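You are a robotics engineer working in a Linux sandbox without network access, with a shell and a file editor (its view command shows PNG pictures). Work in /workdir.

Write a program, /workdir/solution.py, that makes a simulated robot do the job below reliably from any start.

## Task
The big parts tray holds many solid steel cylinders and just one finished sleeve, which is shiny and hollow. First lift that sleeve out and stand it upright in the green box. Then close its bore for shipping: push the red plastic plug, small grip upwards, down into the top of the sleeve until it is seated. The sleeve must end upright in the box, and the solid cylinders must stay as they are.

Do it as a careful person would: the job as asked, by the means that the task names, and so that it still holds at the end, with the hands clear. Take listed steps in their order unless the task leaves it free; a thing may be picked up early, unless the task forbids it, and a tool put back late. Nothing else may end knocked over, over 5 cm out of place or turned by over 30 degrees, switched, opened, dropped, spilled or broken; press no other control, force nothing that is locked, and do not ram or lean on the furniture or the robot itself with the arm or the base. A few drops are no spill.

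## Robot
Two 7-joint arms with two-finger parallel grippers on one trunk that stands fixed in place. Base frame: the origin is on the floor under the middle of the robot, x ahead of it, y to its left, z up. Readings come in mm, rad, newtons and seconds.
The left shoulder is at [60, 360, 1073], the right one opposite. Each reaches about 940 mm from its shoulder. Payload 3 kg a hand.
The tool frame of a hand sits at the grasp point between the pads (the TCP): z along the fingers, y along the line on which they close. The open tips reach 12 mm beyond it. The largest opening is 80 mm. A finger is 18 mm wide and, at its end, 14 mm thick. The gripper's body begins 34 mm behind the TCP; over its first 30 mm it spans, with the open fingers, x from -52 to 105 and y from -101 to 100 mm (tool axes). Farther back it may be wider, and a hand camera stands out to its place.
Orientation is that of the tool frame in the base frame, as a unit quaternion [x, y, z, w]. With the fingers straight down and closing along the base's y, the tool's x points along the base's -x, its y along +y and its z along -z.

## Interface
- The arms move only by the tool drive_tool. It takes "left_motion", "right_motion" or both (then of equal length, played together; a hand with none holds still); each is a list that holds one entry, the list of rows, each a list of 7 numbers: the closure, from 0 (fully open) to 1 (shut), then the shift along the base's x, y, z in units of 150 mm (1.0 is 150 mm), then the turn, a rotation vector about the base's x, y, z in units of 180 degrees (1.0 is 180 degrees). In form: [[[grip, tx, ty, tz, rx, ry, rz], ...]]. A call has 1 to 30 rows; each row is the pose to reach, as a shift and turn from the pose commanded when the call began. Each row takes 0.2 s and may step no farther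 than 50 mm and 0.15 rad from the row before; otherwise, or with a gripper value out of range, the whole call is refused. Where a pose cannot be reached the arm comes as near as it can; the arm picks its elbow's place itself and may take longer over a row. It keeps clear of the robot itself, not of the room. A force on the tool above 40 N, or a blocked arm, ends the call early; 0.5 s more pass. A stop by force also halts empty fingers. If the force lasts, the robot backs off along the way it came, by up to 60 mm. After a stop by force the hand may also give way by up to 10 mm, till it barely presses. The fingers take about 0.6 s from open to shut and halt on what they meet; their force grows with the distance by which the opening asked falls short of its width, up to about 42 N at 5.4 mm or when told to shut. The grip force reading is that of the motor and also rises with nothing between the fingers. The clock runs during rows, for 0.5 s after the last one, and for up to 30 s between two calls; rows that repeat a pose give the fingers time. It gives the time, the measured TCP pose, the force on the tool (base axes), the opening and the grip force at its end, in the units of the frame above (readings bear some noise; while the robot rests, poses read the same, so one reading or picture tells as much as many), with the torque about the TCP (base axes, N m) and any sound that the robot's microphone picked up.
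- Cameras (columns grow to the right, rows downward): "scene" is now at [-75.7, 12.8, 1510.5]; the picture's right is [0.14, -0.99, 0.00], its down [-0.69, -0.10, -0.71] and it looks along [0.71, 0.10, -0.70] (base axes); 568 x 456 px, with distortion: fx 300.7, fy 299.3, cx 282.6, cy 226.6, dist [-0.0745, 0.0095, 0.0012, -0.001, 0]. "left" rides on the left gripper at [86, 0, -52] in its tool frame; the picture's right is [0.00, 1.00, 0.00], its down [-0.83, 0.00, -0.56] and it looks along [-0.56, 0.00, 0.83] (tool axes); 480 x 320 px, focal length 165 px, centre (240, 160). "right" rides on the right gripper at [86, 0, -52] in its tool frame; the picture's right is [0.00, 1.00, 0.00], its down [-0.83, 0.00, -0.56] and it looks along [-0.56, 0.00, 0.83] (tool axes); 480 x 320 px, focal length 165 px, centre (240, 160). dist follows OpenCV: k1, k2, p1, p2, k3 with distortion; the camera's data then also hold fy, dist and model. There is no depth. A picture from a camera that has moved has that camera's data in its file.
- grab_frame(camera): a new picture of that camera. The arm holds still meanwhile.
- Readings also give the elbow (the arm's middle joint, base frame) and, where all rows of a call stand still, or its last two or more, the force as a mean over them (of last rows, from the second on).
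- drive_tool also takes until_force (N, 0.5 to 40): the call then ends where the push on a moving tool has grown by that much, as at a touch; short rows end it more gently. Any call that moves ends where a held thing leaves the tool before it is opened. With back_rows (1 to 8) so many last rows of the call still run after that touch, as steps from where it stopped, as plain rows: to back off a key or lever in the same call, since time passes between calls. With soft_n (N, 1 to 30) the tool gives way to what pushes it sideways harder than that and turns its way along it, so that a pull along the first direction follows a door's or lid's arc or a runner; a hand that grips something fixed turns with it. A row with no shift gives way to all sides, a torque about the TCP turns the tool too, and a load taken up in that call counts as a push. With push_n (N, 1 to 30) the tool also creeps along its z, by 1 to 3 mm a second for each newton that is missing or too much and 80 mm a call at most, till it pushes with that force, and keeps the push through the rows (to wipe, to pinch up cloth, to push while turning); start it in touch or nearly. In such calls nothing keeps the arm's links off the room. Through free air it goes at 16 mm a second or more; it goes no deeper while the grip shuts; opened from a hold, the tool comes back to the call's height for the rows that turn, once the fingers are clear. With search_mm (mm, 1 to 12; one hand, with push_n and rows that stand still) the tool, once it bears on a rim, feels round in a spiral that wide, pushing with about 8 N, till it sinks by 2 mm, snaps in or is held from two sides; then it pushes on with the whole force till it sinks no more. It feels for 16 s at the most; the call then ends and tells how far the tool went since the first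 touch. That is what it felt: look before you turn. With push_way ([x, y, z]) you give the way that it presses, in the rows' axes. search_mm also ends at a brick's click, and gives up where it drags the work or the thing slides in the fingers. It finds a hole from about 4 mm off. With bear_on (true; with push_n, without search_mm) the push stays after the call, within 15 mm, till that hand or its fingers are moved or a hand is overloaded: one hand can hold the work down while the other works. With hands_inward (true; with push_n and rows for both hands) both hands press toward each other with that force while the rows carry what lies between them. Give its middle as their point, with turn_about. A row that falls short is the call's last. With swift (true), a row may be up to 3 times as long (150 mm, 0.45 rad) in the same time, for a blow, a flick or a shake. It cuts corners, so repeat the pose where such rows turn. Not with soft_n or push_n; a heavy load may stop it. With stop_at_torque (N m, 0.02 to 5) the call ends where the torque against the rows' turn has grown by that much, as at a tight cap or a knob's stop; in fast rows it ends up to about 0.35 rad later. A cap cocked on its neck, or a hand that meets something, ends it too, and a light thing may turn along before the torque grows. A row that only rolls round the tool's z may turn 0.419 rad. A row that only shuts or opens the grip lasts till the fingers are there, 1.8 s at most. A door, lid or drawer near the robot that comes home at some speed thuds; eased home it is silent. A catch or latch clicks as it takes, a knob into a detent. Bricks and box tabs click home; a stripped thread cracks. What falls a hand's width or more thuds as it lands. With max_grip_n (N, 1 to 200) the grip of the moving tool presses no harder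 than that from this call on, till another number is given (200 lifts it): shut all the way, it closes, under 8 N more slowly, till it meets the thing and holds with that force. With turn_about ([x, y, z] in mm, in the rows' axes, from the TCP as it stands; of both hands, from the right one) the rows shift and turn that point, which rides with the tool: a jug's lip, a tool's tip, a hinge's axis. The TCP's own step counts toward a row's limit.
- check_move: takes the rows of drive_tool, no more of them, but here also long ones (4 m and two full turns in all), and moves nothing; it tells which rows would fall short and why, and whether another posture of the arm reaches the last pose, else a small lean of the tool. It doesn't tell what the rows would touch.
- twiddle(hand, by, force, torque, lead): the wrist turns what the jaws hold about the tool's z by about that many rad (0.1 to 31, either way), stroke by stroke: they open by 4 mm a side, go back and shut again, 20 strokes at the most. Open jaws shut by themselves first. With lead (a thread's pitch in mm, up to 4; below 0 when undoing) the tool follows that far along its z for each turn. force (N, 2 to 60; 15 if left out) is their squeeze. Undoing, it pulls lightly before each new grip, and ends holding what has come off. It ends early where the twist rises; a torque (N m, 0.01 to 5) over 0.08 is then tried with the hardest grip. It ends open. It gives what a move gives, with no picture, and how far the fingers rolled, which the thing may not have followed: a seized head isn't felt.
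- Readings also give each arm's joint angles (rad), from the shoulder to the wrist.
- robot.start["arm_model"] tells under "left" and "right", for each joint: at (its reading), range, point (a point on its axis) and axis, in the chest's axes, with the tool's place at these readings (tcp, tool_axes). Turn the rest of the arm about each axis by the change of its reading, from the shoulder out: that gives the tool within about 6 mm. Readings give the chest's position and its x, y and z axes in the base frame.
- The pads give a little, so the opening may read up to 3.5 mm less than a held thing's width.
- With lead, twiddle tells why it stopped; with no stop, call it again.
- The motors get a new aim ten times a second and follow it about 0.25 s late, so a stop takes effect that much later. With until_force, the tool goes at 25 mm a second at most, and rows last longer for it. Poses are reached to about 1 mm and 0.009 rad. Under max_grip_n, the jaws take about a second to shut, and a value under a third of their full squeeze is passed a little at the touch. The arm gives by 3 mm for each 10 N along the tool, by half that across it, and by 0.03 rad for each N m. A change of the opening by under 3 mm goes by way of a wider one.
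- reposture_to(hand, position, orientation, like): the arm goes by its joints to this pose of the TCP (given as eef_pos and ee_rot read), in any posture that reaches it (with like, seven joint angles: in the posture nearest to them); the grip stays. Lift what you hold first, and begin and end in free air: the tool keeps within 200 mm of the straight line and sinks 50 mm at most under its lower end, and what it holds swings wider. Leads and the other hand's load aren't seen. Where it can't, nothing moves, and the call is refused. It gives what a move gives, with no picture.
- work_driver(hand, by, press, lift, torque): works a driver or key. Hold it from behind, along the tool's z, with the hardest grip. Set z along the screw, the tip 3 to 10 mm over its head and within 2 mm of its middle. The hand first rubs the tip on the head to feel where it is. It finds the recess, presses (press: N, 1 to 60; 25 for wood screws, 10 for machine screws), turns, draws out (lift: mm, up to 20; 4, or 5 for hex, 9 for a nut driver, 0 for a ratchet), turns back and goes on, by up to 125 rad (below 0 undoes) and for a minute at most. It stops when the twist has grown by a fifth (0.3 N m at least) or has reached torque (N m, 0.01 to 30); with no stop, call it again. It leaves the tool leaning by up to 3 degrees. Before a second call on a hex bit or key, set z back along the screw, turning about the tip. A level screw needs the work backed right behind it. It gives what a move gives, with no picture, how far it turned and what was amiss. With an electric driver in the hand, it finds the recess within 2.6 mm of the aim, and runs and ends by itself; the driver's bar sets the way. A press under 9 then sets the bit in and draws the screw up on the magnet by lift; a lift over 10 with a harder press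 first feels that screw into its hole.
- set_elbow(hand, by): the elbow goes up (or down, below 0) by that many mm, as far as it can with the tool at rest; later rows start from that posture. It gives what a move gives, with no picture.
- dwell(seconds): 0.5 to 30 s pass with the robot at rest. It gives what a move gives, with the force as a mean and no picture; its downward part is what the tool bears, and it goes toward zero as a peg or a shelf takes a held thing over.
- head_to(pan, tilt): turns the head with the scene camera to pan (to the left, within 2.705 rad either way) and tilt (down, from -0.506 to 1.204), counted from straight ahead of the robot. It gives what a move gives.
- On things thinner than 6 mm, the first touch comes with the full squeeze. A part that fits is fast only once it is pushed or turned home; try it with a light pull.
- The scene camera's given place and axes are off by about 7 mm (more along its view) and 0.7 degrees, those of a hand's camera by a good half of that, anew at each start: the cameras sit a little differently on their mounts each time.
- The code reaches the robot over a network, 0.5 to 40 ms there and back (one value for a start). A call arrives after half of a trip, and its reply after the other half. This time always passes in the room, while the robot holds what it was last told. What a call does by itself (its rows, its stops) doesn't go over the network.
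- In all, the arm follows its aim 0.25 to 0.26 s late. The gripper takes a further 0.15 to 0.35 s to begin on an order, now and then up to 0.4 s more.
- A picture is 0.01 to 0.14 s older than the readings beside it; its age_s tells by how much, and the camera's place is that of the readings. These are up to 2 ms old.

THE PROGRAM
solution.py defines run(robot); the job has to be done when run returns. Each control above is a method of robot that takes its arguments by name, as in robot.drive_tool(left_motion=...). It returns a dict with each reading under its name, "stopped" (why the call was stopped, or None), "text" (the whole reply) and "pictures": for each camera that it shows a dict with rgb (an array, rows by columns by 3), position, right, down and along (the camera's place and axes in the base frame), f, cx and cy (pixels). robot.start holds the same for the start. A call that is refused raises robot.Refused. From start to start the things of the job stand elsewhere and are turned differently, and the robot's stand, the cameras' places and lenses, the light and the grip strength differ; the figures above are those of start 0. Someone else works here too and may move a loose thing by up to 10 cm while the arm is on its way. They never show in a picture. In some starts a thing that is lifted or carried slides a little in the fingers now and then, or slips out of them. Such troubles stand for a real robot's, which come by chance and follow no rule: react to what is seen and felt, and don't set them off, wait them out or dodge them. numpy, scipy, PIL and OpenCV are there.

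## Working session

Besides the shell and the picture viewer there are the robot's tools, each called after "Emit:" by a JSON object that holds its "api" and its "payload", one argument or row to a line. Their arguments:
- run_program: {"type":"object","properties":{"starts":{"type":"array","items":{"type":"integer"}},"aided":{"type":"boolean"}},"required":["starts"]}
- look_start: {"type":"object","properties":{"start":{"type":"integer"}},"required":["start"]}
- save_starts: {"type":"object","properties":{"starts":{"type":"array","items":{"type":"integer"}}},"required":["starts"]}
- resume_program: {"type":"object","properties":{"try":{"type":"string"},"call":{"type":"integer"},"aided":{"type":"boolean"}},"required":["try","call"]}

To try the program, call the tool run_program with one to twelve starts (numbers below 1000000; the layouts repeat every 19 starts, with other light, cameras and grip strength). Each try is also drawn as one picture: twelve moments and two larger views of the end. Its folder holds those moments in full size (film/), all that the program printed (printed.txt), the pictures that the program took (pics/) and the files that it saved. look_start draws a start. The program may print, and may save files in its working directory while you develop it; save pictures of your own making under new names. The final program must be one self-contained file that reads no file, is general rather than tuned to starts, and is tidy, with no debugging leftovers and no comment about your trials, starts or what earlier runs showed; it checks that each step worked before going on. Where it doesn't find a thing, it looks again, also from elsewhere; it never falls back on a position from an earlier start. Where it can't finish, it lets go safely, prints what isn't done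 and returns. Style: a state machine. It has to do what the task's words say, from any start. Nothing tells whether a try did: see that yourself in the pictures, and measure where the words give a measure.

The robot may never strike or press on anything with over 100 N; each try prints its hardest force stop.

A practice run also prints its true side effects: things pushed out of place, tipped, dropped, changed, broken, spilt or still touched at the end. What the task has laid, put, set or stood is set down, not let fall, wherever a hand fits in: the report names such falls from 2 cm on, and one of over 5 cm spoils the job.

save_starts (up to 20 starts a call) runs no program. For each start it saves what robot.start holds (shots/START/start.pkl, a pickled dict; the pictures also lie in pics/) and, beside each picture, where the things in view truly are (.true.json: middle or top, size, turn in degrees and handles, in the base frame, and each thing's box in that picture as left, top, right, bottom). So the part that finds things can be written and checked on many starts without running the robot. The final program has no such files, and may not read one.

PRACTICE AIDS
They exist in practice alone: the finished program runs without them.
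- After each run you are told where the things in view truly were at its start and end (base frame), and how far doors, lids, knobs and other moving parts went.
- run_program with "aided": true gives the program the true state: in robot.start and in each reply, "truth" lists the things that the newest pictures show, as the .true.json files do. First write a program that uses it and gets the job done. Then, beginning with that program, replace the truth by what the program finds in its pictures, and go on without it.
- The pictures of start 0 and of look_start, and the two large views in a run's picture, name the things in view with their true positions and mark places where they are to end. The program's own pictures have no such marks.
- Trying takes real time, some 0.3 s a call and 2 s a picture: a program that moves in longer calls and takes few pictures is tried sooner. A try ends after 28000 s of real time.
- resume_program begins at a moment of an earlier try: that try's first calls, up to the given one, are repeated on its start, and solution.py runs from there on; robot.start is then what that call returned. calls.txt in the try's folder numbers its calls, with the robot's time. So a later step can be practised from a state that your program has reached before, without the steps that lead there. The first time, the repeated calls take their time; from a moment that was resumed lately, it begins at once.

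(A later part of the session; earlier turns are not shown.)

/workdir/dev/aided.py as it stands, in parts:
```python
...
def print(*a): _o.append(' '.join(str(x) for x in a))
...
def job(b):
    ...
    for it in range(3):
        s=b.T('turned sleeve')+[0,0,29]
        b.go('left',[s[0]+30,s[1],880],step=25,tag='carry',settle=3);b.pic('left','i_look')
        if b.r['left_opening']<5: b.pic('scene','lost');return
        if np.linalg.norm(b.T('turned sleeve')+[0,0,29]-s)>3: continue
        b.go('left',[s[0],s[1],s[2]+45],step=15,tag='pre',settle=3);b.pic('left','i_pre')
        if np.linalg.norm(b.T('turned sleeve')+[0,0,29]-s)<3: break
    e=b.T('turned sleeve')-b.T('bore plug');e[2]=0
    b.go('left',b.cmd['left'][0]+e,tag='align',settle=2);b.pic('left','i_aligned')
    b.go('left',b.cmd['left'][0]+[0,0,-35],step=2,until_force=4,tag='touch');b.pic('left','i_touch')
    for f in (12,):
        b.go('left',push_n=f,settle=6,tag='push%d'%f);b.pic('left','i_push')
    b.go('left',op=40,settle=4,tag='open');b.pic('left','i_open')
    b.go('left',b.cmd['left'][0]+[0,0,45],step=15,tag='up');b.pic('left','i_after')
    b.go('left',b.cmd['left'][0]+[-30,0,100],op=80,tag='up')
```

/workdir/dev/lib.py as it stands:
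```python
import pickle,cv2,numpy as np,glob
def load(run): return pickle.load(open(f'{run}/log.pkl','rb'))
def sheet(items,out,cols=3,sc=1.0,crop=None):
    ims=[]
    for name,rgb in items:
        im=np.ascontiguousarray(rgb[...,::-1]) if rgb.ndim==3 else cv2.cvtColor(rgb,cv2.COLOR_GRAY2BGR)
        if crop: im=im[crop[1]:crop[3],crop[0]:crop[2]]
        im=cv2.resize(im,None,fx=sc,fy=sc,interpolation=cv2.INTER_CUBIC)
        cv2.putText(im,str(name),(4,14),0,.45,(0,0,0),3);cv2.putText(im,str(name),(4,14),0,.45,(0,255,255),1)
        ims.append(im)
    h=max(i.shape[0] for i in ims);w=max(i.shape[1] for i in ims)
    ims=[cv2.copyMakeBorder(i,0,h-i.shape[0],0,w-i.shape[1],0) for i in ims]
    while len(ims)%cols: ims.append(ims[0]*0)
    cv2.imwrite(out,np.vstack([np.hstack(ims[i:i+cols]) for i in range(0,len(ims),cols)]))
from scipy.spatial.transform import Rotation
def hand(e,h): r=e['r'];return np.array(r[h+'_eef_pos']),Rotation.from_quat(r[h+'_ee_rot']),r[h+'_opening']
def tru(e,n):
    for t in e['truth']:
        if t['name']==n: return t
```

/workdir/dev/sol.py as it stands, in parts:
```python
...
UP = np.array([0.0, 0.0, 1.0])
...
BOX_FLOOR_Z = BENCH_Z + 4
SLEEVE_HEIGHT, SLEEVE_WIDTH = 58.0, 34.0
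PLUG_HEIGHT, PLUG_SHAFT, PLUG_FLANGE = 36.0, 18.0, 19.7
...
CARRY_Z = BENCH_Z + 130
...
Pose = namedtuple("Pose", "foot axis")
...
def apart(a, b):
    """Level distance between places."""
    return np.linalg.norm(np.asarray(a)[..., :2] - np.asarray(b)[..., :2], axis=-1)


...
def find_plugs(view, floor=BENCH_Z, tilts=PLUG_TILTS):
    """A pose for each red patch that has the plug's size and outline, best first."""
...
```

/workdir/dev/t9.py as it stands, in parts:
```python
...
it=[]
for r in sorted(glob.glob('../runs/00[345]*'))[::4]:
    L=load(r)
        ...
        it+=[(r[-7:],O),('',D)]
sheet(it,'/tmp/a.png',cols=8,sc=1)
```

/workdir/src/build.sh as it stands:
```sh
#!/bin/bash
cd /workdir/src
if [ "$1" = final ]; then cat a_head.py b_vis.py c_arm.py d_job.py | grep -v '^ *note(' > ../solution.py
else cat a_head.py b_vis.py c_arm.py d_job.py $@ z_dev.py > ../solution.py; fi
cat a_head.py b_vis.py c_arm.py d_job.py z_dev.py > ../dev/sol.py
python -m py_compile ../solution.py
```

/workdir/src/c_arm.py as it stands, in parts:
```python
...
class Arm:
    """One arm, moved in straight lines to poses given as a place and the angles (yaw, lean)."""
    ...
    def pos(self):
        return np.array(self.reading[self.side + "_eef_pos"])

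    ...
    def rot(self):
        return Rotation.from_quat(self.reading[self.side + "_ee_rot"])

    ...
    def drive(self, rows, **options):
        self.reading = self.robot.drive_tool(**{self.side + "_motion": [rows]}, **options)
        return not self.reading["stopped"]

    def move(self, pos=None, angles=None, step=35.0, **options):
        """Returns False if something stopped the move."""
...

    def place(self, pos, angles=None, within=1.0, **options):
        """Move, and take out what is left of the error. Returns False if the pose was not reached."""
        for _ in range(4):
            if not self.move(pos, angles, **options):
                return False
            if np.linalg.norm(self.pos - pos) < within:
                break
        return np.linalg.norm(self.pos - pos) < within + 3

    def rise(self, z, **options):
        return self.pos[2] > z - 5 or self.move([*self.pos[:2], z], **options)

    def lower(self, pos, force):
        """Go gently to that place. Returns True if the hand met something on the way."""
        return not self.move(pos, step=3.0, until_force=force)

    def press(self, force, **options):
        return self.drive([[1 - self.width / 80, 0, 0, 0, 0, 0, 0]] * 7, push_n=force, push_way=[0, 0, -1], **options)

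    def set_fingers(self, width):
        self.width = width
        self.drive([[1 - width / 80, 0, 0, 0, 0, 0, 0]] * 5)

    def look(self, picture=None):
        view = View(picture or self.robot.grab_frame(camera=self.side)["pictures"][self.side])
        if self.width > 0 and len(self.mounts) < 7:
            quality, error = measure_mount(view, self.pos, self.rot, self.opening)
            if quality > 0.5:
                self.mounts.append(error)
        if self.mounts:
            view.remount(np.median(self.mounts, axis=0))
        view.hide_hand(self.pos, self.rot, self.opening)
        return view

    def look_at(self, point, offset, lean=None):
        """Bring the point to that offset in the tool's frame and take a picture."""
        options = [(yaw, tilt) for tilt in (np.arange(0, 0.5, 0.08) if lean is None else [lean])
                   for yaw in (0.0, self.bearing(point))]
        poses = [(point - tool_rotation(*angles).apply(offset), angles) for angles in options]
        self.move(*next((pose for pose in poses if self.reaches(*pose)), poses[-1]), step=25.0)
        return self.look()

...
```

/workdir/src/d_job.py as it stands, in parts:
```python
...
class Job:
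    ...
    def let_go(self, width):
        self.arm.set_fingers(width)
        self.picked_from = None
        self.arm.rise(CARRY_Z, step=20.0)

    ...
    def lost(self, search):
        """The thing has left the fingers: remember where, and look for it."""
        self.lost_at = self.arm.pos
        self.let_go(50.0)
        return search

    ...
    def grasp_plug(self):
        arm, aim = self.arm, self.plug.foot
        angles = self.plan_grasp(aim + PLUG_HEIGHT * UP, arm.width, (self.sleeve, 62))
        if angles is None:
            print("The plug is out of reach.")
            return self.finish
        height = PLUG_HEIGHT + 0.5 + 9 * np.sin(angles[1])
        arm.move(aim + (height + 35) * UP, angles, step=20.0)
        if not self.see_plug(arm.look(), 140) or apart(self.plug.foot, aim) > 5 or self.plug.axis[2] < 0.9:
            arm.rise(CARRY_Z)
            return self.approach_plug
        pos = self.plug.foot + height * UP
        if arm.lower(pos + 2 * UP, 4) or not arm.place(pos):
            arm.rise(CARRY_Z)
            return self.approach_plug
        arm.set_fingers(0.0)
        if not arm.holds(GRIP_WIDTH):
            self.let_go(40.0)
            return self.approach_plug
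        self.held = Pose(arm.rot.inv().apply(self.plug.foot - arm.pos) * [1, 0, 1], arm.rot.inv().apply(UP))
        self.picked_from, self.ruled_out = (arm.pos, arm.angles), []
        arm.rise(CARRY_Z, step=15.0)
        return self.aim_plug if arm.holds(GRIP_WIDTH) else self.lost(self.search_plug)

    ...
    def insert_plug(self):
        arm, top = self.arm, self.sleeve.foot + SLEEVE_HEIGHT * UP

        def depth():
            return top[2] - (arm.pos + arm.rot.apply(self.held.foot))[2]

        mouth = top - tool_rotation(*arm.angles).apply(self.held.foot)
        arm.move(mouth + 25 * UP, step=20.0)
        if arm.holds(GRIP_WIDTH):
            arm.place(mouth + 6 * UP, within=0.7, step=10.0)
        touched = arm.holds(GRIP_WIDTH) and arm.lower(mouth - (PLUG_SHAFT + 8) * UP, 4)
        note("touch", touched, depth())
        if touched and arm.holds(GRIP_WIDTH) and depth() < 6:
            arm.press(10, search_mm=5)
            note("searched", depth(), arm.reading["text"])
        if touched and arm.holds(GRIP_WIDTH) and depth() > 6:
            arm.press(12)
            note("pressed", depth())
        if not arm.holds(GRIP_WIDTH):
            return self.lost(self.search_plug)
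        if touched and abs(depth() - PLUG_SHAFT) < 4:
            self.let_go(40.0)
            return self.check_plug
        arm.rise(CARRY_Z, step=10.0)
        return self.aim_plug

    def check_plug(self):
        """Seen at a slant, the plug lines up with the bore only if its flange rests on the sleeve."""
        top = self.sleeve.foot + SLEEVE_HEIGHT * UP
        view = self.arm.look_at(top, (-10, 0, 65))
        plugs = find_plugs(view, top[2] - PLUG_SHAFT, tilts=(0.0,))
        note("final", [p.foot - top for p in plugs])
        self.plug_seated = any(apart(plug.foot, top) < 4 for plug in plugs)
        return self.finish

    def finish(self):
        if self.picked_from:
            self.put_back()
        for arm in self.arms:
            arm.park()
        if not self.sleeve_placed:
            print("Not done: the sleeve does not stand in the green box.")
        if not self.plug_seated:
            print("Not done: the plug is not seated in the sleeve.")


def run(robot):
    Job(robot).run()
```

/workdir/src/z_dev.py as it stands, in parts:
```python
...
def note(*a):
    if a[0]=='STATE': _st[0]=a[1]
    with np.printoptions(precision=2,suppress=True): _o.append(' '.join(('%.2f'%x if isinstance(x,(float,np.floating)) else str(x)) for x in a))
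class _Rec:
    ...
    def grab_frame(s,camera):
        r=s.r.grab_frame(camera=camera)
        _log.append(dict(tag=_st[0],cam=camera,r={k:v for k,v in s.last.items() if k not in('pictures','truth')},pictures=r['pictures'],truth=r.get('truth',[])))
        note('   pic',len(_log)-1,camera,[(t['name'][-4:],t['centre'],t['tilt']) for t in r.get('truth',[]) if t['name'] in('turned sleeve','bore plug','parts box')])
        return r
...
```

Emit:
{"api": "run_program", "payload": {
  "starts": [2,4],
  "aided": true
}}

```text
start 2: the program ran to its end; ended at 79 s after 49 calls; force stops 0; side effects: none; picture: runs/008_start2/film.png
truly, at the start (base frame, mm): turned sleeve middle [647.0, -375.0, 769.0], turned 153.0 degrees; pass box top [502.0, 143.0, 739.0], turned -68.0 degrees; bore plug middle [380.0, 322.0, 753.0], turned 10.0 degrees; sleeve bore top [647.0, -375.0, 780.0], turned 69.0 degrees; steel blank middle [667.0, 169.0, 765.0], turned 123.0 degrees; steel blank middle [667.0, 277.0, 765.0], turned -68.0 degrees; steel blank middle [666.0, 99.0, 765.0], turned 153.0 degrees; steel blank middle [774.0, 168.0, 765.0], turned -58.0 degrees; steel blank middle [774.0, 277.0, 765.0], turned -100.0 degrees; steel blank middle [775.0, 99.0, 765.0], turned -33.0 degrees; parts box middle [502.0, 143.0, 762.0], turned -68.0 degrees; steel blank middle [840.0, 169.0, 765.0], turned 119.0 degrees; steel blank middle [840.0, 276.0, 765.0], turned 49.0 degrees; steel blank middle [841.0, 99.0, 765.0], turned -144.0 degrees; steel blank middle [666.0, -11.0, 765.0], turned -166.0 degrees; steel blank middle [775.0, -10.0, 765.0], turned 91.0 degrees
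truly, at the end (base frame, mm): turned sleeve middle [503.0, 143.0, 768.0], turned 152.0 degrees; pass box top [502.0, 143.0, 739.0], turned -68.0 degrees; bore plug middle [503.0, 143.0, 797.0], turned 10.0 degrees; sleeve bore top [503.0, 143.0, 779.0], turned 69.0 degrees; steel blank middle [667.0, 277.0, 765.0], turned -68.0 degrees; parts scale middle [735.0, 630.0, 744.0], turned -90.0 degrees; parts box middle [502.0, 143.0, 762.0], turned -68.0 degrees; steel blank middle [774.0, 277.0, 765.0], turned -100.0 degrees; steel blank middle [841.0, -367.0, 765.0], turned -89.0 degrees; steel blank middle [841.0, -438.0, 765.0], turned -33.0 degrees; steel blank middle [667.0, 169.0, 765.0], turned 123.0 degrees
truly, parts that move: parts scale tare button slides from 0 (shut) to 2 (open) mm: -0 at the start, -0 to -0 on the way, -0 at the end

start 4: the program ran to its end; ended at 78 s after 50 calls; force stops 0; side effects: none; picture: runs/008_start4/film.png
truly, at the start (base frame, mm): turned sleeve middle [673.0, -368.0, 764.0], turned 117.0 degrees; pass box top [374.0, 41.0, 739.0], turned 151.0 degrees; bore plug middle [400.0, 226.0, 753.0], turned 168.0 degrees; sleeve bore top [673.0, -368.0, 775.0], turned 34.0 degrees; steel blank middle [666.0, 49.0, 765.0], turned 153.0 degrees; steel blank middle [667.0, 119.0, 765.0], turned 123.0 degrees; parts box middle [374.0, 41.0, 762.0], turned 151.0 degrees; steel blank middle [666.0, -60.0, 765.0], turned -166.0 degrees; steel blank middle [667.0, 227.0, 765.0], turned -68.0 degrees; steel blank middle [667.0, -129.0, 765.0], turned 84.0 degrees; steel blank middle [775.0, 49.0, 765.0], turned -33.0 degrees; steel blank middle [774.0, 119.0, 765.0], turned -58.0 degrees; steel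 blank middle [775.0, -60.0, 765.0], turned 91.0 degrees; steel blank middle [774.0, 228.0, 765.0], turned -100.0 degrees; steel blank middle [841.0, 49.0, 765.0], turned -144.0 degrees; steel blank middle [840.0, 120.0, 765.0], turned 119.0 degrees
truly, at the end (base frame, mm): turned sleeve middle [373.0, 47.0, 768.0], turned 117.0 degrees; pass box top [374.0, 41.0, 739.0], turned 151.0 degrees; bore plug middle [373.0, 48.0, 797.0], turned 168.0 degrees; sleeve bore top [373.0, 47.0, 779.0], turned 34.0 degrees; parts scale tare button middle [649.0, 525.0, 754.0], slid to -0.0 (shut 0.0, open 2.0); parts scale middle [735.0, 580.0, 744.0], turned -90.0 degrees; steel blank middle [667.0, 227.0, 765.0], turned -68.0 degrees; steel blank middle [667.0, -129.0, 765.0], turned 84.0 degrees; setting master middle [660.0, 760.0, 765.0], turned -180.0 degrees; steel blank middle [841.0, -417.0, 765.0], turned -89.0 degrees
truly, parts that move: parts scale tare button slides from 0 (shut) to 2 (open) mm: -0 at the start, -0 to -0 on the way, -0 at the end
Not done: the plug is not seated in the sleeve.
```

```bash
cd /workdir; cut -c1-200 runs/008_start4/out.txt
```

```text
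STATE start
   3.5 l [479.4, 479.9, 1029.5] [0.0, 0.0, -0.0] F [0.6, -0.9, -0.7] op 79.90  
STATE search_box
   pic 1 scene [('eeve', [673.0, -368.0, 764.0], 0), ('plug', [400.0, 226.0, 753.0], 0)]
STATE search_sleeve
   6.1 r [699.2, -399.1, 978.8] [0.0, 0.0, 0.0] F [0.6, 0.5, -0.3] op 79.80  
   pic 2 right [('eeve', [673.0, -368.0, 764.0], 0), ('plug', [400.0, 226.0, 753.0], 0)]
survey 1 0.36 [ 670.   -368.96]
   9.1 r [699.3, -170.0, 980.8] [0.0, 0.0, 0.0] F [-0.1, 0.3, -0.8] op 79.80  
   pic 3 right [('eeve', [673.0, -368.0, 764.0], 0), ('plug', [400.0, 226.0, 753.0], 0)]
survey 2 0.36 [ 670.57 -367.18]
STATE approach_sleeve
   11.8 r [716.2, -366.7, 878.1] [0.0, 0.0, 0.0] F [0.3, -1.3, -0.1] op 56.00  
   pic 4 right [('eeve', [673.0, -368.0, 764.0], 0), ('plug', [400.0, 226.0, 753.0], 0)]
bore 0.23 [ 672.11 -368.57]
STATE grasp_sleeve
   13.5 r [672.8, -369.8, 821.3] [0.0, 0.0, 0.0] F [0.3, 0.1, 0.2] op 56.00  
   pic 5 right [('eeve', [673.0, -368.0, 764.0], 0), ('plug', [400.0, 226.0, 753.0], 0)]
bore 0.52 [ 668.9  -368.32]
   17.2 r [672.5, -369.8, 779.6] [0.0, 0.0, 0.0] F [-0.6, -0.1, -0.5] op 56.00 {'until_force': 5} 
   19.2 r [672.0, -369.4, 779.7] [0.0, 0.0, 0.0] F [-0.3, -0.5, 0.5] op 34.30  
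   21.1 r [671.7, -368.3, 865.6] [0.0, 0.0, 0.0] F [0.8, -0.1, -1.8] op 34.30  
STATE carry_sleeve
   24.4 r [593.9, -58.9, 864.9] [0.0, 0.0, 0.0] F [0.0, 0.7, -2.1] op 34.30  
   27.3 r [362.9, 49.3, 865.3] [0.0, 0.0, 0.0] F [0.9, 0.8, -2.3] op 34.30  
   pic 6 right [('eeve', [364.0, 49.0, 850.0], 0), ('plug', [400.0, 226.0, 753.0], 0), (' box', [374.0, 41.0, 762.0], 0)]
STATE set_sleeve_down
   28.5 r [376.4, 40.1, 850.3] [0.0, 0.0, 0.0] F [-0.3, 0.1, -0.9] op 34.30  
   pic 7 right [('eeve', [377.0, 40.0, 835.0], 0), ('plug', [400.0, 226.0, 753.0], 0), (' box', [374.0, 41.0, 762.0], 0)]
   33.7 r [374.4, 40.5, 784.5] [0.0, 0.0, 0.0] F [0.2, 0.3, -2.5] op 34.30 {'until_force': 5} 
   34.7 r [374.3, 40.0, 783.8] [0.0, 0.0, 0.0] F [0.0, 0.0, -2.0] op 34.20 {'until_force': 5} stopped in row 2 (right hand): the force on the tool changed by as much as was asked; the commanded pose n
   36.6 r [374.2, 40.0, 783.8] [0.0, 0.0, 0.0] F [0.4, 0.2, 0.3] op 50.30  
   38.3 r [374.2, 40.0, 865.6] [0.0, 0.0, 0.0] F [-0.5, -0.5, 0.4] op 50.30  
STATE check_sleeve
   39.2 r [395.1, 39.8, 877.0] [0.0, 0.0, 0.0] F [0.7, -0.3, 0.1] op 50.30  
   pic 8 right [('eeve', [375.0, 40.0, 768.0], 0), ('plug', [400.0, 226.0, 753.0], 0), (' box', [374.0, 41.0, 762.0], 0)]
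rim 0.46 [372.37  40.27]
STATE search_plug
   40.2 r [395.4, 40.0, 905.3] [0.0, 0.0, 0.0] F [0.6, -0.7, -0.4] op 50.30  
   43.7 r [478.1, -400.9, 1030.6] [0.0, 0.0, 0.0] F [0.8, -0.6, -0.4] op 80.00  
   pic 9 scene [('eeve', [375.0, 40.0, 768.0], 0), ('plug', [400.0, 226.0, 753.0], 0)]
STATE approach_plug
   47.2 l [400.5, 226.4, 880.3] [0.0, 0.0, 0.0] F [-0.7, 0.7, -0.6] op 39.90  
   pic 10 left [('eeve', [375.0, 40.0, 768.0], 0), ('plug', [400.0, 226.0, 753.0], 0), (' box', [374.0, 41.0, 762.0], 0)]
plug [Pose(foot=array([399.9 , 226.33, 735.  ]), axis=array([0., 0., 1.]))]
STATE grasp_plug
   48.9 l [400.1, 226.6, 807.0] [0.0, 0.0, 0.0] F [0.3, 0.1, 0.2] op 39.90  
   pic 11 left [('eeve', [375.0, 40.0, 768.0], 0), ('plug', [400.0, 226.0, 753.0], 0), (' box', [374.0, 41.0, 762.0], 0)]
plug [Pose(foot=array([400.47, 225.89, 735.  ]), axis=array([0., 0., 1.]))]
   52.2 l [399.5, 225.0, 773.6] [0.0, 0.0, 0.0] F [1.2, -1.1, -0.2] op 39.90 {'until_force': 4} 
   53.1 l [400.9, 226.2, 771.0] [0.0, 0.0, 0.0] F [0.0, -0.3, -0.3] op 39.90  
   55.2 l [400.7, 226.2, 771.2] [0.0, 0.0, 0.0] F [0.9, 0.7, -0.9] op 11.00  
   57.3 l [399.8, 226.2, 865.2] [0.0, 0.0, 0.0] F [-1.2, -0.1, -0.5] op 11.00  
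STATE aim_plug
   59.6 l [429.6, 40.0, 871.6] [0.0, 0.0, 0.0] F [0.3, 0.3, 0.4] op 11.00  
   pic 12 left [('eeve', [375.0, 40.0, 768.0], 0), ('plug', [429.0, 40.0, 854.0], 1), (' box', [374.0, 41.0, 762.0], 0)]
rim 0.58 [374.3   40.55]
held Pose(foot=array([ 0.23, -0.  , 36.2 ]), axis=array([ 0.,  0., -1.])) Pose(foot=array([ 0.23,  0.37, 35.61]), axis=array([ 0.,  0., -1.]))
STATE insert_plug
   61.0 l [374.7, 41.3, 858.0] [0.0, 0.0, 0.0] F [0.6, -0.8, 0.2] op 11.00  
   62.1 l [374.9, 40.1, 837.6] [0.0, 0.0, 0.0] F [-0.6, 0.1, -0.4] op 11.00  
   63.0 l [376.0, 40.1, 838.8] [0.0, 0.0, 0.0] F [-1.0, 0.0, -0.3] op 11.00  
   63.9 l [375.6, 39.0, 838.7] [0.0, 0.0, 0.0] F [-0.5, -0.4, 0.1] op 11.00  
   64.8 l [374.7, 40.2, 838.6] [0.0, 0.0, 0.0] F [0.7, 0.1, -0.1] op 11.00  
   67.3 l [374.9, 39.9, 815.4] [0.0, 0.0, 0.0] F [0.6, 0.0, 1.7] op 11.00 {'until_force': 4} stopped in row 10 (left hand): the force on the tool changed by as much as was asked; the commanded pose no
touch True 17.21
   69.2 l [375.7, 39.4, 815.1] [-0.0, -0.0, -0.0] F [-2.9, 1.3, 13.5] op 11.00 {'push_n': 12, 'push_way': [0, 0, -1]} 
pressed 17.51
   71.6 l [375.7, 39.5, 815.2] [-0.0, -0.0, -0.0] F [-0.8, -0.3, -0.2] op 40.10  
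   72.9 l [375.1, 41.3, 859.0] [-0.0, -0.0, 0.0] F [-0.3, -1.0, 0.2] op 40.10  
STATE check_plug
   73.8 l [365.7, 41.0, 862.5] [0.0, 0.0, 0.0] F [0.1, 0.3, 0.3] op 40.10  
   pic 13 left [('eeve', [373.0, 47.0, 768.0], 0), ('plug', [373.0, 48.0, 797.0], 0), (' box', [374.0, 41.0, 762.0], 0)]
final [array([ -0.49,   7.46, -18.  ])]
STATE finish
   75.0 l [365.5, 37.4, 905.6] [0.0, -0.0, -0.0] F [0.5, -0.2, -0.2] op 40.10  
   78.5 l [478.4, 481.8, 1028.7] [0.0, -0.0, -0.0] F [-0.3, 1.4, -0.7] op 80.20  
```

```bash
cd /workdir; tail -12 runs/008_start4/calls.txt | cut -c1-220; cat > src/p1.py <<'E'

def run(robot):
    a=Arm(robot,'left');a.width=0
    robot.grab_frame(camera='left')
    a.set_fingers(40.);robot.grab_frame(camera='left')
    a.rise(865,step=20.);robot.grab_frame(camera='left')
E
src/build.sh p1.py
```

```text
39 62.1 s drive_tool
40 63.0 s drive_tool
41 63.9 s drive_tool
42 64.8 s drive_tool
43 67.3 s drive_tool
44 69.2 s drive_tool
45 71.6 s drive_tool
46 72.9 s drive_tool
47 73.8 s drive_tool
48 73.8 s grab_frame
49 75.0 s drive_tool
50 78.5 s drive_tool
```

Emit:
{"api": "resume_program", "payload": {
  "try": "008_start4",
  "call": 44,
  "aided": true
}}

```text
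start 4: the program ran to its end; ended at 73 s after 5 calls; force stops 0; side effects: none; picture: runs/009_start4/film.png
truly, at the start (base frame, mm): turned sleeve middle [673.0, -368.0, 764.0], turned 117.0 degrees; pass box top [374.0, 41.0, 739.0], turned 151.0 degrees; bore plug middle [400.0, 226.0, 753.0], turned 168.0 degrees; sleeve bore top [673.0, -368.0, 775.0], turned 34.0 degrees; steel blank middle [666.0, 49.0, 765.0], turned 153.0 degrees; steel blank middle [667.0, 119.0, 765.0], turned 123.0 degrees; parts box middle [374.0, 41.0, 762.0], turned 151.0 degrees; steel blank middle [666.0, -60.0, 765.0], turned -166.0 degrees; steel blank middle [667.0, 227.0, 765.0], turned -68.0 degrees; steel blank middle [667.0, -129.0, 765.0], turned 84.0 degrees; steel blank middle [775.0, 49.0, 765.0], turned -33.0 degrees; steel blank middle [774.0, 119.0, 765.0], turned -58.0 degrees; steel blank middle [775.0, -60.0, 765.0], turned 91.0 degrees; steel blank middle [774.0, 228.0, 765.0], turned -100.0 degrees; steel blank middle [841.0, 49.0, 765.0], turned -144.0 degrees; steel blank middle [840.0, 120.0, 765.0], turned 119.0 degrees
truly, at the end (base frame, mm): turned sleeve middle [373.0, 47.0, 768.0], turned 117.0 degrees; pass box top [374.0, 41.0, 739.0], turned 151.0 degrees; bore plug middle [373.0, 48.0, 797.0], turned 168.0 degrees; sleeve bore top [373.0, 47.0, 779.0], turned 34.0 degrees; parts box middle [374.0, 41.0, 762.0], turned 151.0 degrees; steel blank middle [666.0, 49.0, 765.0], turned 153.0 degrees; steel blank middle [667.0, 119.0, 765.0], turned 123.0 degrees; steel blank middle [666.0, -60.0, 765.0], turned -166.0 degrees; steel blank middle [667.0, -129.0, 765.0], turned 84.0 degrees; steel blank middle [667.0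, 227.0, 765.0], turned -68.0 degrees; steel blank middle [775.0, 49.0, 765.0], turned -33.0 degrees; steel blank middle [774.0, 119.0, 765.0], turned -58.0 degrees; steel blank middle [775.0, -60.0, 765.0], turned 91.0 degrees; steel blank middle [775.0, -131.0, 765.0], turned 173.0 degrees; steel blank middle [841.0, -417.0, 765.0], turned -89.0 degrees
truly, parts that move: parts scale tare button slides from 0 (shut) to 2 (open) mm: -0 at the start, -0 to -0 on the way, -0 at the end
```

```bash
cd /workdir; cut -c1-200 runs/009*/out.txt
```

```text
   pic 1 left [('eeve', [375.0, 40.0, 768.0], 1), ('plug', [375.0, 40.0, 797.0], 1), (' box', [374.0, 41.0, 762.0], 0)]
   71.6 l [375.7, 39.6, 815.3] [-0.0, -0.0, -0.0] F [-0.2, -0.2, -0.4] op 40.10  
   pic 2 left [('eeve', [373.0, 47.0, 768.0], 0), ('plug', [373.0, 48.0, 797.0], 0), (' box', [374.0, 41.0, 762.0], 0)]
   72.9 l [375.1, 41.5, 859.1] [-0.0, 0.0, 1.0] F [-0.1, 0.1, 0.1] op 40.10  
   pic 3 left [('eeve', [373.0, 47.0, 768.0], 0), ('plug', [373.0, 48.0, 797.0], 0), (' box', [374.0, 41.0, 762.0], 0)]
```

```bash
cd /workdir/dev; python - <<'E'
from lib import *
for r in sorted(glob.glob('../runs/00[345]*')):
    L=load(r);o=[]
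    for e in L:
        if e['tag'] in('i_aligned','i_touch','i_push','i_open','i_after'):
            t=tru(e,'turned sleeve');o.append((t['centre'][:2],t['tilt'],hand(e,'left')[0][2]))
    if o: print(r[-7:],[(list(map(int,np.subtract(a,o[0][0]))),b,float(c)) for a,b,c in o[1:]])
L=load('../runs/009_start4');sheet([(i,e['pictures']['left']['rgb']) for i,e in enumerate(L) if 'left' in e['pictures']][-3:],'/tmp/a.png',cols=3,sc=3,crop=(150,110,330,300))
E
```

```text
_start0 [([0, 0], 0, 814.2), ([0, 0], 0, 814.2), ([1, 0], 0, 814.0), ([1, -1], 0, 813.9), ([1, -1], 0, 814.1), ([2, -1], 0, 814.3), ([2, -1], 0, 846.6)]
_start1 [([0, 0], 0, 813.7), ([0, -1], 0, 813.8), ([0, -1], 0, 813.8), ([0, -1], 0, 852.3)]
start12 [([0, 0], 0, 814.0), ([0, 0], 1, 813.8), ([0, 0], 0, 813.9), ([0, 0], 0, 853.0)]
start14 [([1, -1], 0, 814.8), ([1, -1], 0, 814.4), ([1, -1], 0, 814.4), ([1, -1], 0, 853.7)]
start17 [([0, 0], 0, 814.0), ([0, 0], 0, 813.8), ([0, 0], 0, 813.9), ([0, 0], 0, 853.9)]
_start3 [([0, 0], 0, 813.2), ([1, 0], 0, 813.1), ([0, 0], 0, 813.2), ([0, 0], 0, 853.5)]
_start5 [([0, 0], 0, 815.3), ([0, 0], 0, 815.1), ([0, 0], 0, 815.3), ([0, 0], 0, 856.1)]
_start9 [([0, 0], 0, 812.9), ([0, 0], 0, 812.8), ([0, 0], 0, 812.9), ([0, 0], 0, 852.1)]
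start21 [([0, 1], 0, 816.0), ([0, 1], 0, 815.6), ([0, 1], 0, 815.7), ([0, 1], 0, 856.0)]
start23 [([0, -1], 0, 813.9), ([0, -1], 0, 813.8), ([0, -1], 0, 813.9), ([0, -1], 0, 853.8)]
start26 [([0, 0], 0, 810.3), ([0, -1], 0, 810.0), ([0, -1], 0, 810.0), ([0, -1], 0, 849.6)]
start27 [([0, 0], 0, 815.6), ([0, 0], 0, 815.4), ([0, 0], 0, 815.5), ([0, 0], 0, 856.3)]
start29 [([0, 0], 0, 828.3), ([-1, -1], 2, 826.3), ([0, 0], 0, 826.8), ([0, 0], 0, 866.6)]
start30 [([0, 0], 0, 814.0), ([1, 0], 0, 814.0), ([0, 0], 0, 814.1), ([0, 0], 0, 854.5)]
start34 [([0, 0], 0, 834.6), ([0, 0], 0, 816.4), ([0, 0], 0, 816.4), ([0, 0], 0, 857.3)]
start35 [([0, 0], 0, 815.1), ([0, 0], 0, 814.9), ([0, -2], 0, 814.7), ([0, -2], 0, 854.4)]
start37 [([0, -1], 0, 812.9), ([0, -1], 0, 812.8), ([0, -1], 0, 812.9), ([0, -1], 0, 850.4)]
start38 [([0, -1], 0, 815.2), ([0, -1], 0, 815.0), ([0, -1], 0, 815.1), ([0, -1], 0, 854.8)]
```

View /tmp/a.png

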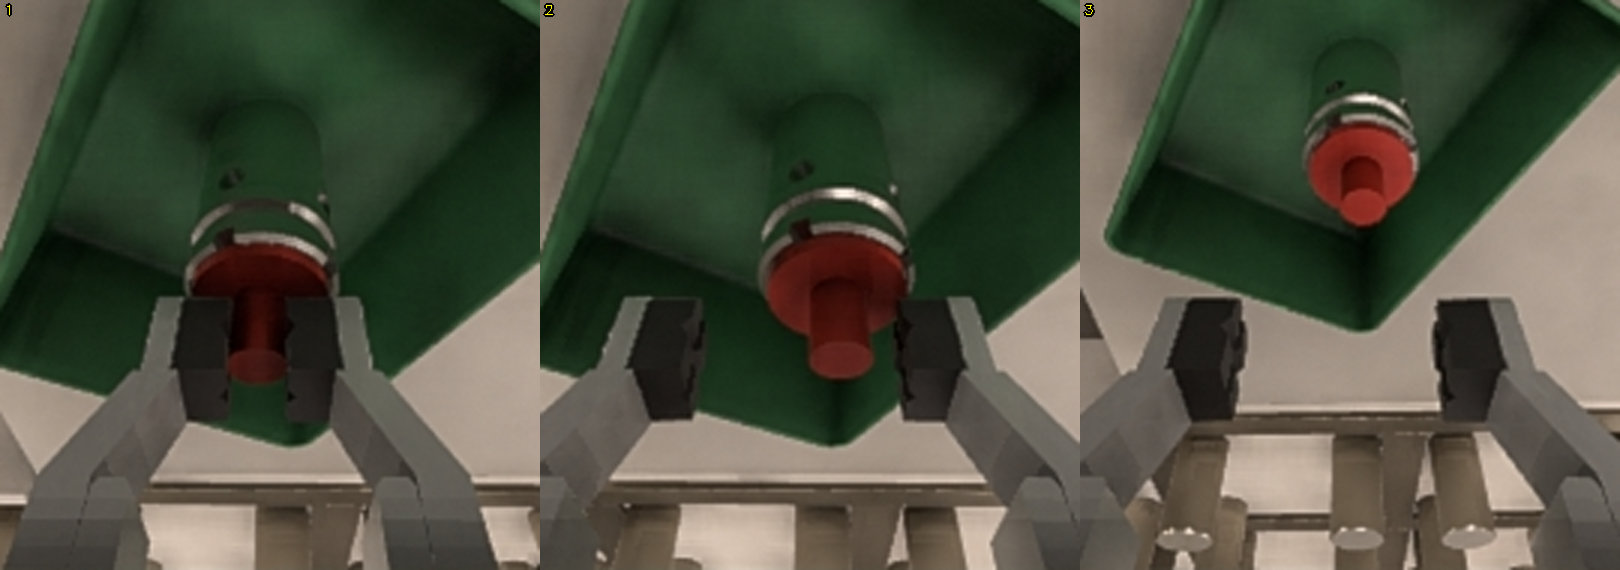

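```bash
cd /workdir; cat > src/p1.py <<'E'

def run(robot):
    a=Arm(robot,'left');a.width=0
    a.drive([[1,0,0,0,0,0,0]]*4)
    a.drive([[1,0,0,1/150,0,0,0]]*4)
    a.drive([[1,0,0,1/150,0,0,0]]*4)
    a.drive([[1,0,0,1/150,0,0,0]]*4)
    robot.grab_frame(camera='left')
    a.set_fingers(18.);robot.grab_frame(camera='left')
    a.rise(865,step=20.);robot.grab_frame(camera='left')
    a.move([375,40,865])
E
src/build.sh p1.py
```

```text
(no output)
```

Emit:
{"api": "resume_program", "payload": {
  "try": "008_start4",
  "call": 44,
  "aided": true
}}

```text
start 4: the program ran to its end; ended at 79 s after 10 calls; force stops 0; side effects: none; picture: runs/010_start4/film.png
truly, at the start (base frame, mm): turned sleeve middle [673.0, -368.0, 764.0], turned 117.0 degrees; pass box top [374.0, 41.0, 739.0], turned 151.0 degrees; bore plug middle [400.0, 226.0, 753.0], turned 168.0 degrees; sleeve bore top [673.0, -368.0, 775.0], turned 34.0 degrees; steel blank middle [666.0, 49.0, 765.0], turned 153.0 degrees; steel blank middle [667.0, 119.0, 765.0], turned 123.0 degrees; parts box middle [374.0, 41.0, 762.0], turned 151.0 degrees; steel blank middle [666.0, -60.0, 765.0], turned -166.0 degrees; steel blank middle [667.0, 227.0, 765.0], turned -68.0 degrees; steel blank middle [667.0, -129.0, 765.0], turned 84.0 degrees; steel blank middle [775.0, 49.0, 765.0], turned -33.0 degrees; steel blank middle [774.0, 119.0, 765.0], turned -58.0 degrees; steel blank middle [775.0, -60.0, 765.0], turned 91.0 degrees; steel blank middle [774.0, 228.0, 765.0], turned -100.0 degrees; steel blank middle [841.0, 49.0, 765.0], turned -144.0 degrees; steel blank middle [840.0, 120.0, 765.0], turned 119.0 degrees
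truly, at the end (base frame, mm): turned sleeve middle [375.0, 40.0, 768.0], turned 117.0 degrees; pass box top [374.0, 41.0, 739.0], turned 151.0 degrees; bore plug middle [375.0, 41.0, 797.0], turned 169.0 degrees; sleeve bore top [375.0, 40.0, 779.0], turned 33.0 degrees; parts box middle [374.0, 41.0, 762.0], turned 151.0 degrees; steel blank middle [666.0, 49.0, 765.0], turned 153.0 degrees; steel blank middle [667.0, 119.0, 765.0], turned 123.0 degrees; steel blank middle [666.0, -60.0, 765.0], turned -166.0 degrees; steel blank middle [667.0, -129.0, 765.0], turned 84.0 degrees; steel blank middle [667.0, 227.0, 765.0], turned -68.0 degrees; steel blank middle [775.0, 49.0, 765.0], turned -33.0 degrees; steel blank middle [774.0, 119.0, 765.0], turned -58.0 degrees; steel blank middle [775.0, -60.0, 765.0], turned 91.0 degrees; steel blank middle [775.0, -131.0, 765.0], turned 173.0 degrees; steel blank middle [841.0, -417.0, 765.0], turned -89.0 degrees
```

```bash
cd /workdir; cut -c1-200 runs/010*/out.txt
```

```text
   70.5 l [375.9, 39.5, 815.2] [-0.0, -0.0, -0.0] F [-3.1, 1.4, 12.7] op 11.50  
   71.8 l [375.7, 39.7, 815.2] [0.0, -0.0, -0.0] F [-1.1, 0.5, 9.1] op 11.50  
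   73.1 l [375.7, 39.9, 815.2] [0.0, -0.0, -0.0] F [-1.2, -0.4, 6.5] op 11.50  
   74.4 l [376.0, 39.6, 815.3] [0.0, -0.0, -0.0] F [-0.8, 0.4, 4.7] op 11.50  
   pic 1 left [('eeve', [375.0, 40.0, 768.0], 0), ('plug', [375.0, 40.0, 797.0], 1), (' box', [374.0, 41.0, 762.0], 0)]
   76.8 l [376.1, 39.5, 815.4] [0.0, 0.0, 0.0] F [-0.2, 0.2, -0.6] op 18.00  
   pic 2 left [('eeve', [375.0, 40.0, 768.0], 0), ('plug', [375.0, 41.0, 797.0], 0), (' box', [374.0, 41.0, 762.0], 0)]
   78.1 l [374.8, 40.1, 863.8] [0.0, 0.0, 0.0] F [-0.7, 0.8, 0.5] op 18.00  
   pic 3 left [('eeve', [375.0, 40.0, 768.0], 0), ('plug', [375.0, 41.0, 797.0], 0), (' box', [374.0, 41.0, 762.0], 0)]
   79.0 l [375.9, 39.7, 864.6] [0.0, 0.0, 0.0] F [0.6, 0.1, 0.3] op 18.00  
```

```bash
cd /workdir; cat > src/p1.py <<'E'

def run(robot):
    a=Arm(robot,'left');a.width=0;a.angles=np.zeros(2)
    for off in ([4,0],[0,-3],[-2.5,0],[0,2],[3.5,3]):
        note('OFF',off)
        m=np.array([374.8+off[0],40+off[1],833.])
        a.place(m+6*UP,within=1.0)
        a.lower(m-26*UP,4);robot.grab_frame(camera='left')
        if a.pos[2]>827 and off[0]==3.5 :
            a.press(10,search_mm=5);note(a.reading['text'][:400]);robot.grab_frame(camera='left')
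            a.press(12);robot.grab_frame(camera='left')
        else:
            a.rise(850);robot.grab_frame(camera='left')
E
src/build.sh p1.py
```

```text
(no output)
```

Emit:
{"api": "resume_program", "payload": {
  "try": "008_start4",
  "call": 42,
  "aided": true
}}

```text
start 4: the program ran to its end; ended at 97 s after 29 calls; force stops 0; side effects: plug is still touched; picture: runs/011_start4/film.png
truly, at the start (base frame, mm): turned sleeve middle [673.0, -368.0, 764.0], turned 117.0 degrees; pass box top [374.0, 41.0, 739.0], turned 151.0 degrees; bore plug middle [400.0, 226.0, 753.0], turned 168.0 degrees; sleeve bore top [673.0, -368.0, 775.0], turned 34.0 degrees; steel blank middle [666.0, 49.0, 765.0], turned 153.0 degrees; steel blank middle [667.0, 119.0, 765.0], turned 123.0 degrees; parts box middle [374.0, 41.0, 762.0], turned 151.0 degrees; steel blank middle [666.0, -60.0, 765.0], turned -166.0 degrees; steel blank middle [667.0, 227.0, 765.0], turned -68.0 degrees; steel blank middle [667.0, -129.0, 765.0], turned 84.0 degrees; steel blank middle [775.0, 49.0, 765.0], turned -33.0 degrees; steel blank middle [774.0, 119.0, 765.0], turned -58.0 degrees; steel blank middle [775.0, -60.0, 765.0], turned 91.0 degrees; steel blank middle [774.0, 228.0, 765.0], turned -100.0 degrees; steel blank middle [841.0, 49.0, 765.0], turned -144.0 degrees; steel blank middle [840.0, 120.0, 765.0], turned 119.0 degrees
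truly, at the end (base frame, mm): turned sleeve middle [381.0, 47.0, 768.0], turned 121.0 degrees; pass box top [374.0, 41.0, 739.0], turned 151.0 degrees; bore plug middle [380.0, 47.0, 797.0], turned 170.0 degrees; sleeve bore top [381.0, 47.0, 779.0], turned 37.0 degrees; parts box middle [374.0, 41.0, 762.0], turned 151.0 degrees; steel blank middle [666.0, 49.0, 765.0], turned 153.0 degrees; steel blank middle [667.0, 119.0, 765.0], turned 123.0 degrees; steel blank middle [666.0, -60.0, 765.0], turned -166.0 degrees; steel blank middle [667.0, -129.0, 765.0], turned 84.0 degrees; steel blank middle [667.0, 227.0, 765.0], turned -68.0 degrees; steel blank middle [775.0, 49.0, 765.0], turned -33.0 degrees; steel blank middle [774.0, 119.0, 765.0], turned -58.0 degrees; steel blank middle [775.0, -60.0, 765.0], turned 91.0 degrees; steel blank middle [775.0, -131.0, 765.0], turned 173.0 degrees; steel blank middle [774.0, 228.0, 765.0], turned -100.0 degrees
truly, parts that move: parts scale tare button slides from 0 (shut) to 2 (open) mm: -0 at the start, -0 to -0 on the way, -0 at the end
```

```bash
cd /workdir; grep -E "OFF|pic|until|push|felt|sank" runs/011*/out.txt | cut -c1-130
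```

```text
OFF [4, 0]
   67.1 l [379.9, 39.6, 833.0] [0.0, 0.0, 0.0] F [0.3, -0.2, 0.6] op 11.20 {'until_force': 4} stopped in row 4 (left hand): the fo
   pic 1 left [('eeve', [375.0, 40.0, 768.0], 0), ('plug', [379.0, 40.0, 815.0], 1), (' box', [374.0, 41.0, 762.0], 0)]
   pic 2 left [('eeve', [375.0, 40.0, 768.0], 0), ('plug', [379.0, 40.0, 832.0], 1), (' box', [374.0, 41.0, 762.0], 0)]
OFF [0, -3]
   72.0 l [374.6, 36.7, 833.1] [0.0, 0.0, 0.0] F [-0.2, 0.1, -0.7] op 11.20 {'until_force': 4} stopped in row 4 (left hand): the f
   pic 3 left [('eeve', [375.0, 40.0, 768.0], 0), ('plug', [374.0, 37.0, 815.0], 1), (' box', [374.0, 41.0, 762.0], 0)]
   pic 4 left [('eeve', [375.0, 40.0, 768.0], 0), ('plug', [374.0, 37.0, 832.0], 1), (' box', [374.0, 41.0, 762.0], 0)]
OFF [-2.5, 0]
   75.1 l [372.4, 40.3, 833.1] [0.0, 0.0, 0.0] F [-1.0, -0.2, -0.4] op 11.20 {'until_force': 4} stopped in row 4 (left hand): the 
   pic 5 left [('eeve', [375.0, 40.0, 768.0], 0), ('plug', [372.0, 40.0, 815.0], 1), (' box', [374.0, 41.0, 762.0], 0)]
   pic 6 left [('eeve', [375.0, 40.0, 768.0], 0), ('plug', [372.0, 42.0, 831.0], 1), (' box', [374.0, 41.0, 762.0], 0)]
OFF [0, 2]
   78.3 l [374.6, 41.6, 833.0] [0.0, 0.0, 0.0] F [0.3, 0.5, 0.1] op 11.20 {'until_force': 4} stopped in row 4 (left hand): the for
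   pic 7 left [('eeve', [375.0, 40.0, 768.0], 0), ('plug', [374.0, 42.0, 815.0], 1), (' box', [374.0, 41.0, 762.0], 0)]
   pic 8 left [('eeve', [375.0, 40.0, 768.0], 0), ('plug', [373.0, 41.0, 831.0], 1), (' box', [374.0, 41.0, 762.0], 0)]
OFF [3.5, 3]
   81.6 l [378.8, 43.3, 833.0] [0.0, 0.0, 0.0] F [-0.2, 0.7, 1.2] op 11.20 {'until_force': 4} stopped in row 5 (left hand): the fo
   pic 9 left [('eeve', [375.0, 40.0, 768.0], 0), ('plug', [378.0, 44.0, 815.0], 1), (' box', [374.0, 41.0, 762.0], 0)]
   94.7 l [380.6, 47.4, 814.5] [-0.0, 0.0, -0.0] F [0.0, 0.2, 0.2] op 11.50 {'push_n': 10, 'push_way': [0, 0, -1], 'search_mm': 5}
   pic 10 left [('eeve', [380.0, 47.0, 768.0], 0), ('plug', [380.0, 47.0, 797.0], 0), (' box', [374.0, 41.0, 762.0], 0)]
   96.6 l [380.9, 47.0, 814.4] [-0.0, 0.0, -0.0] F [-0.9, 2.8, 13.1] op 11.50 {'push_n': 12, 'push_way': [0, 0, -1]} 
   pic 11 left [('eeve', [381.0, 47.0, 768.0], 0), ('plug', [380.0, 47.0, 797.0], 0), (' box', [374.0, 41.0, 762.0], 0)]
```

```bash
cd /workdir/src; python - <<'E'
s=open('c_arm.py').read()
s=s.replace('''    def set_fingers(self, width):''','''    def ease_off(self):
        """Take back the give of the arm, so that it no longer presses down."""
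        give = 0.3 * max(self.reading[self.side + "_wrist_force"][2], 0.0)
        self.drive([[1 - self.width / 80, 0, 0, give / 150, 0, 0, 0]] * 3)

    def set_fingers(self, width):''')
s=s.replace("def place(self, pos, angles=None, within=1.0, **options):","def place(self, pos, angles=None, within=1.2, **options):")
open('c_arm.py','w').write(s)
s=open('d_job.py').read()
s=s.replace("within=0.7, step=10.0","within=1.0, step=10.0")
s=s.replace('''            self.let_go(40.0)
            return self.check_plug
''','''            self.plug = Pose(arm.pos + arm.rot.apply(self.held.foot), UP)
            arm.ease_off()
            self.let_go(20.0)
            return self.check_plug
''')
i=s.index("    def check_plug");j=s.index("    def finish")
s=s[:i]+'''    def check_plug(self):
        """Measure from two directions how high the plug stands, and press it home if it stands proud."""
        seat = np.append(self.plug.foot[:2], BOX_FLOOR_Z + SLEEVE_HEIGHT - PLUG_SHAFT)
        self.arm.width = 50.0
        places, slants = [], []
        for offset in ((-10, 0, 65), (55, 0, 75)):
            view = self.arm.look_at(seat + PLUG_SHAFT * UP, offset)
            plugs = [plug for plug in find_plugs(view, seat[2], tilts=(0.0,)) if apart(plug.foot, seat) < 30]
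            if not plugs:
                return self.lost(self.check_sleeve)
            sight = plugs[0].foot + PLUG_FLANGE * UP - view.origin
            places.append(plugs[0].foot)
            slants.append(sight / sight[2])
        proud = (places[1] - places[0]) @ (slants[0] - slants[1]) / np.sum((slants[0] - slants[1]) ** 2)
        note("final", proud, places)
        self.plug = Pose(places[1] + proud * slants[1], UP)
        self.plug_seated = abs(proud) < 3.5
        if self.plug_seated:
            return self.finish
        return self.press_plug_home if 0 < proud < PLUG_SHAFT - 3 else self.lost(self.check_sleeve)

    def press_plug_home(self):
        arm, grip = self.arm, self.plug.foot + PLUG_HEIGHT * UP
        arm.set_fingers(0.0)
        arm.place(grip + 22 * UP, step=15.0)
        if arm.lower(grip - 10 * UP, 4):
            arm.press(12)
        arm.rise(CARRY_Z, step=15.0)
        return self.check_plug

'''+s[j:]
open('d_job.py','w').write(s)
E
./build.sh; cat > ../dev/brief.py <<'E'
import sys,glob,re
for r in sorted(glob.glob('/workdir/runs/'+sys.argv[1]+'*')):
    o=[]
    for l in open(r+'/out.txt'):
        l=l.strip()
        if l.startswith('STATE'):
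            a=l.split()[1].split('_');o.append('|'+a[0][:3]+a[-1][0].upper())
        elif l.startswith(('survey','bore','rim','touch','pressed','searched','final','lying','spot')):
            a=l.split();o.append(a[0][:2]+':'+(a[2] if a[0] in('survey','touch') else a[1]))
        elif 'left the tool' in l: o.append('SLIP')
        elif 'stopped' in l and 'until_force' not in l and 'push_n' not in l: o.append('STOP')
    print(r.split('_')[-1],' '.join(o))
E
```

```text
(no output)
```

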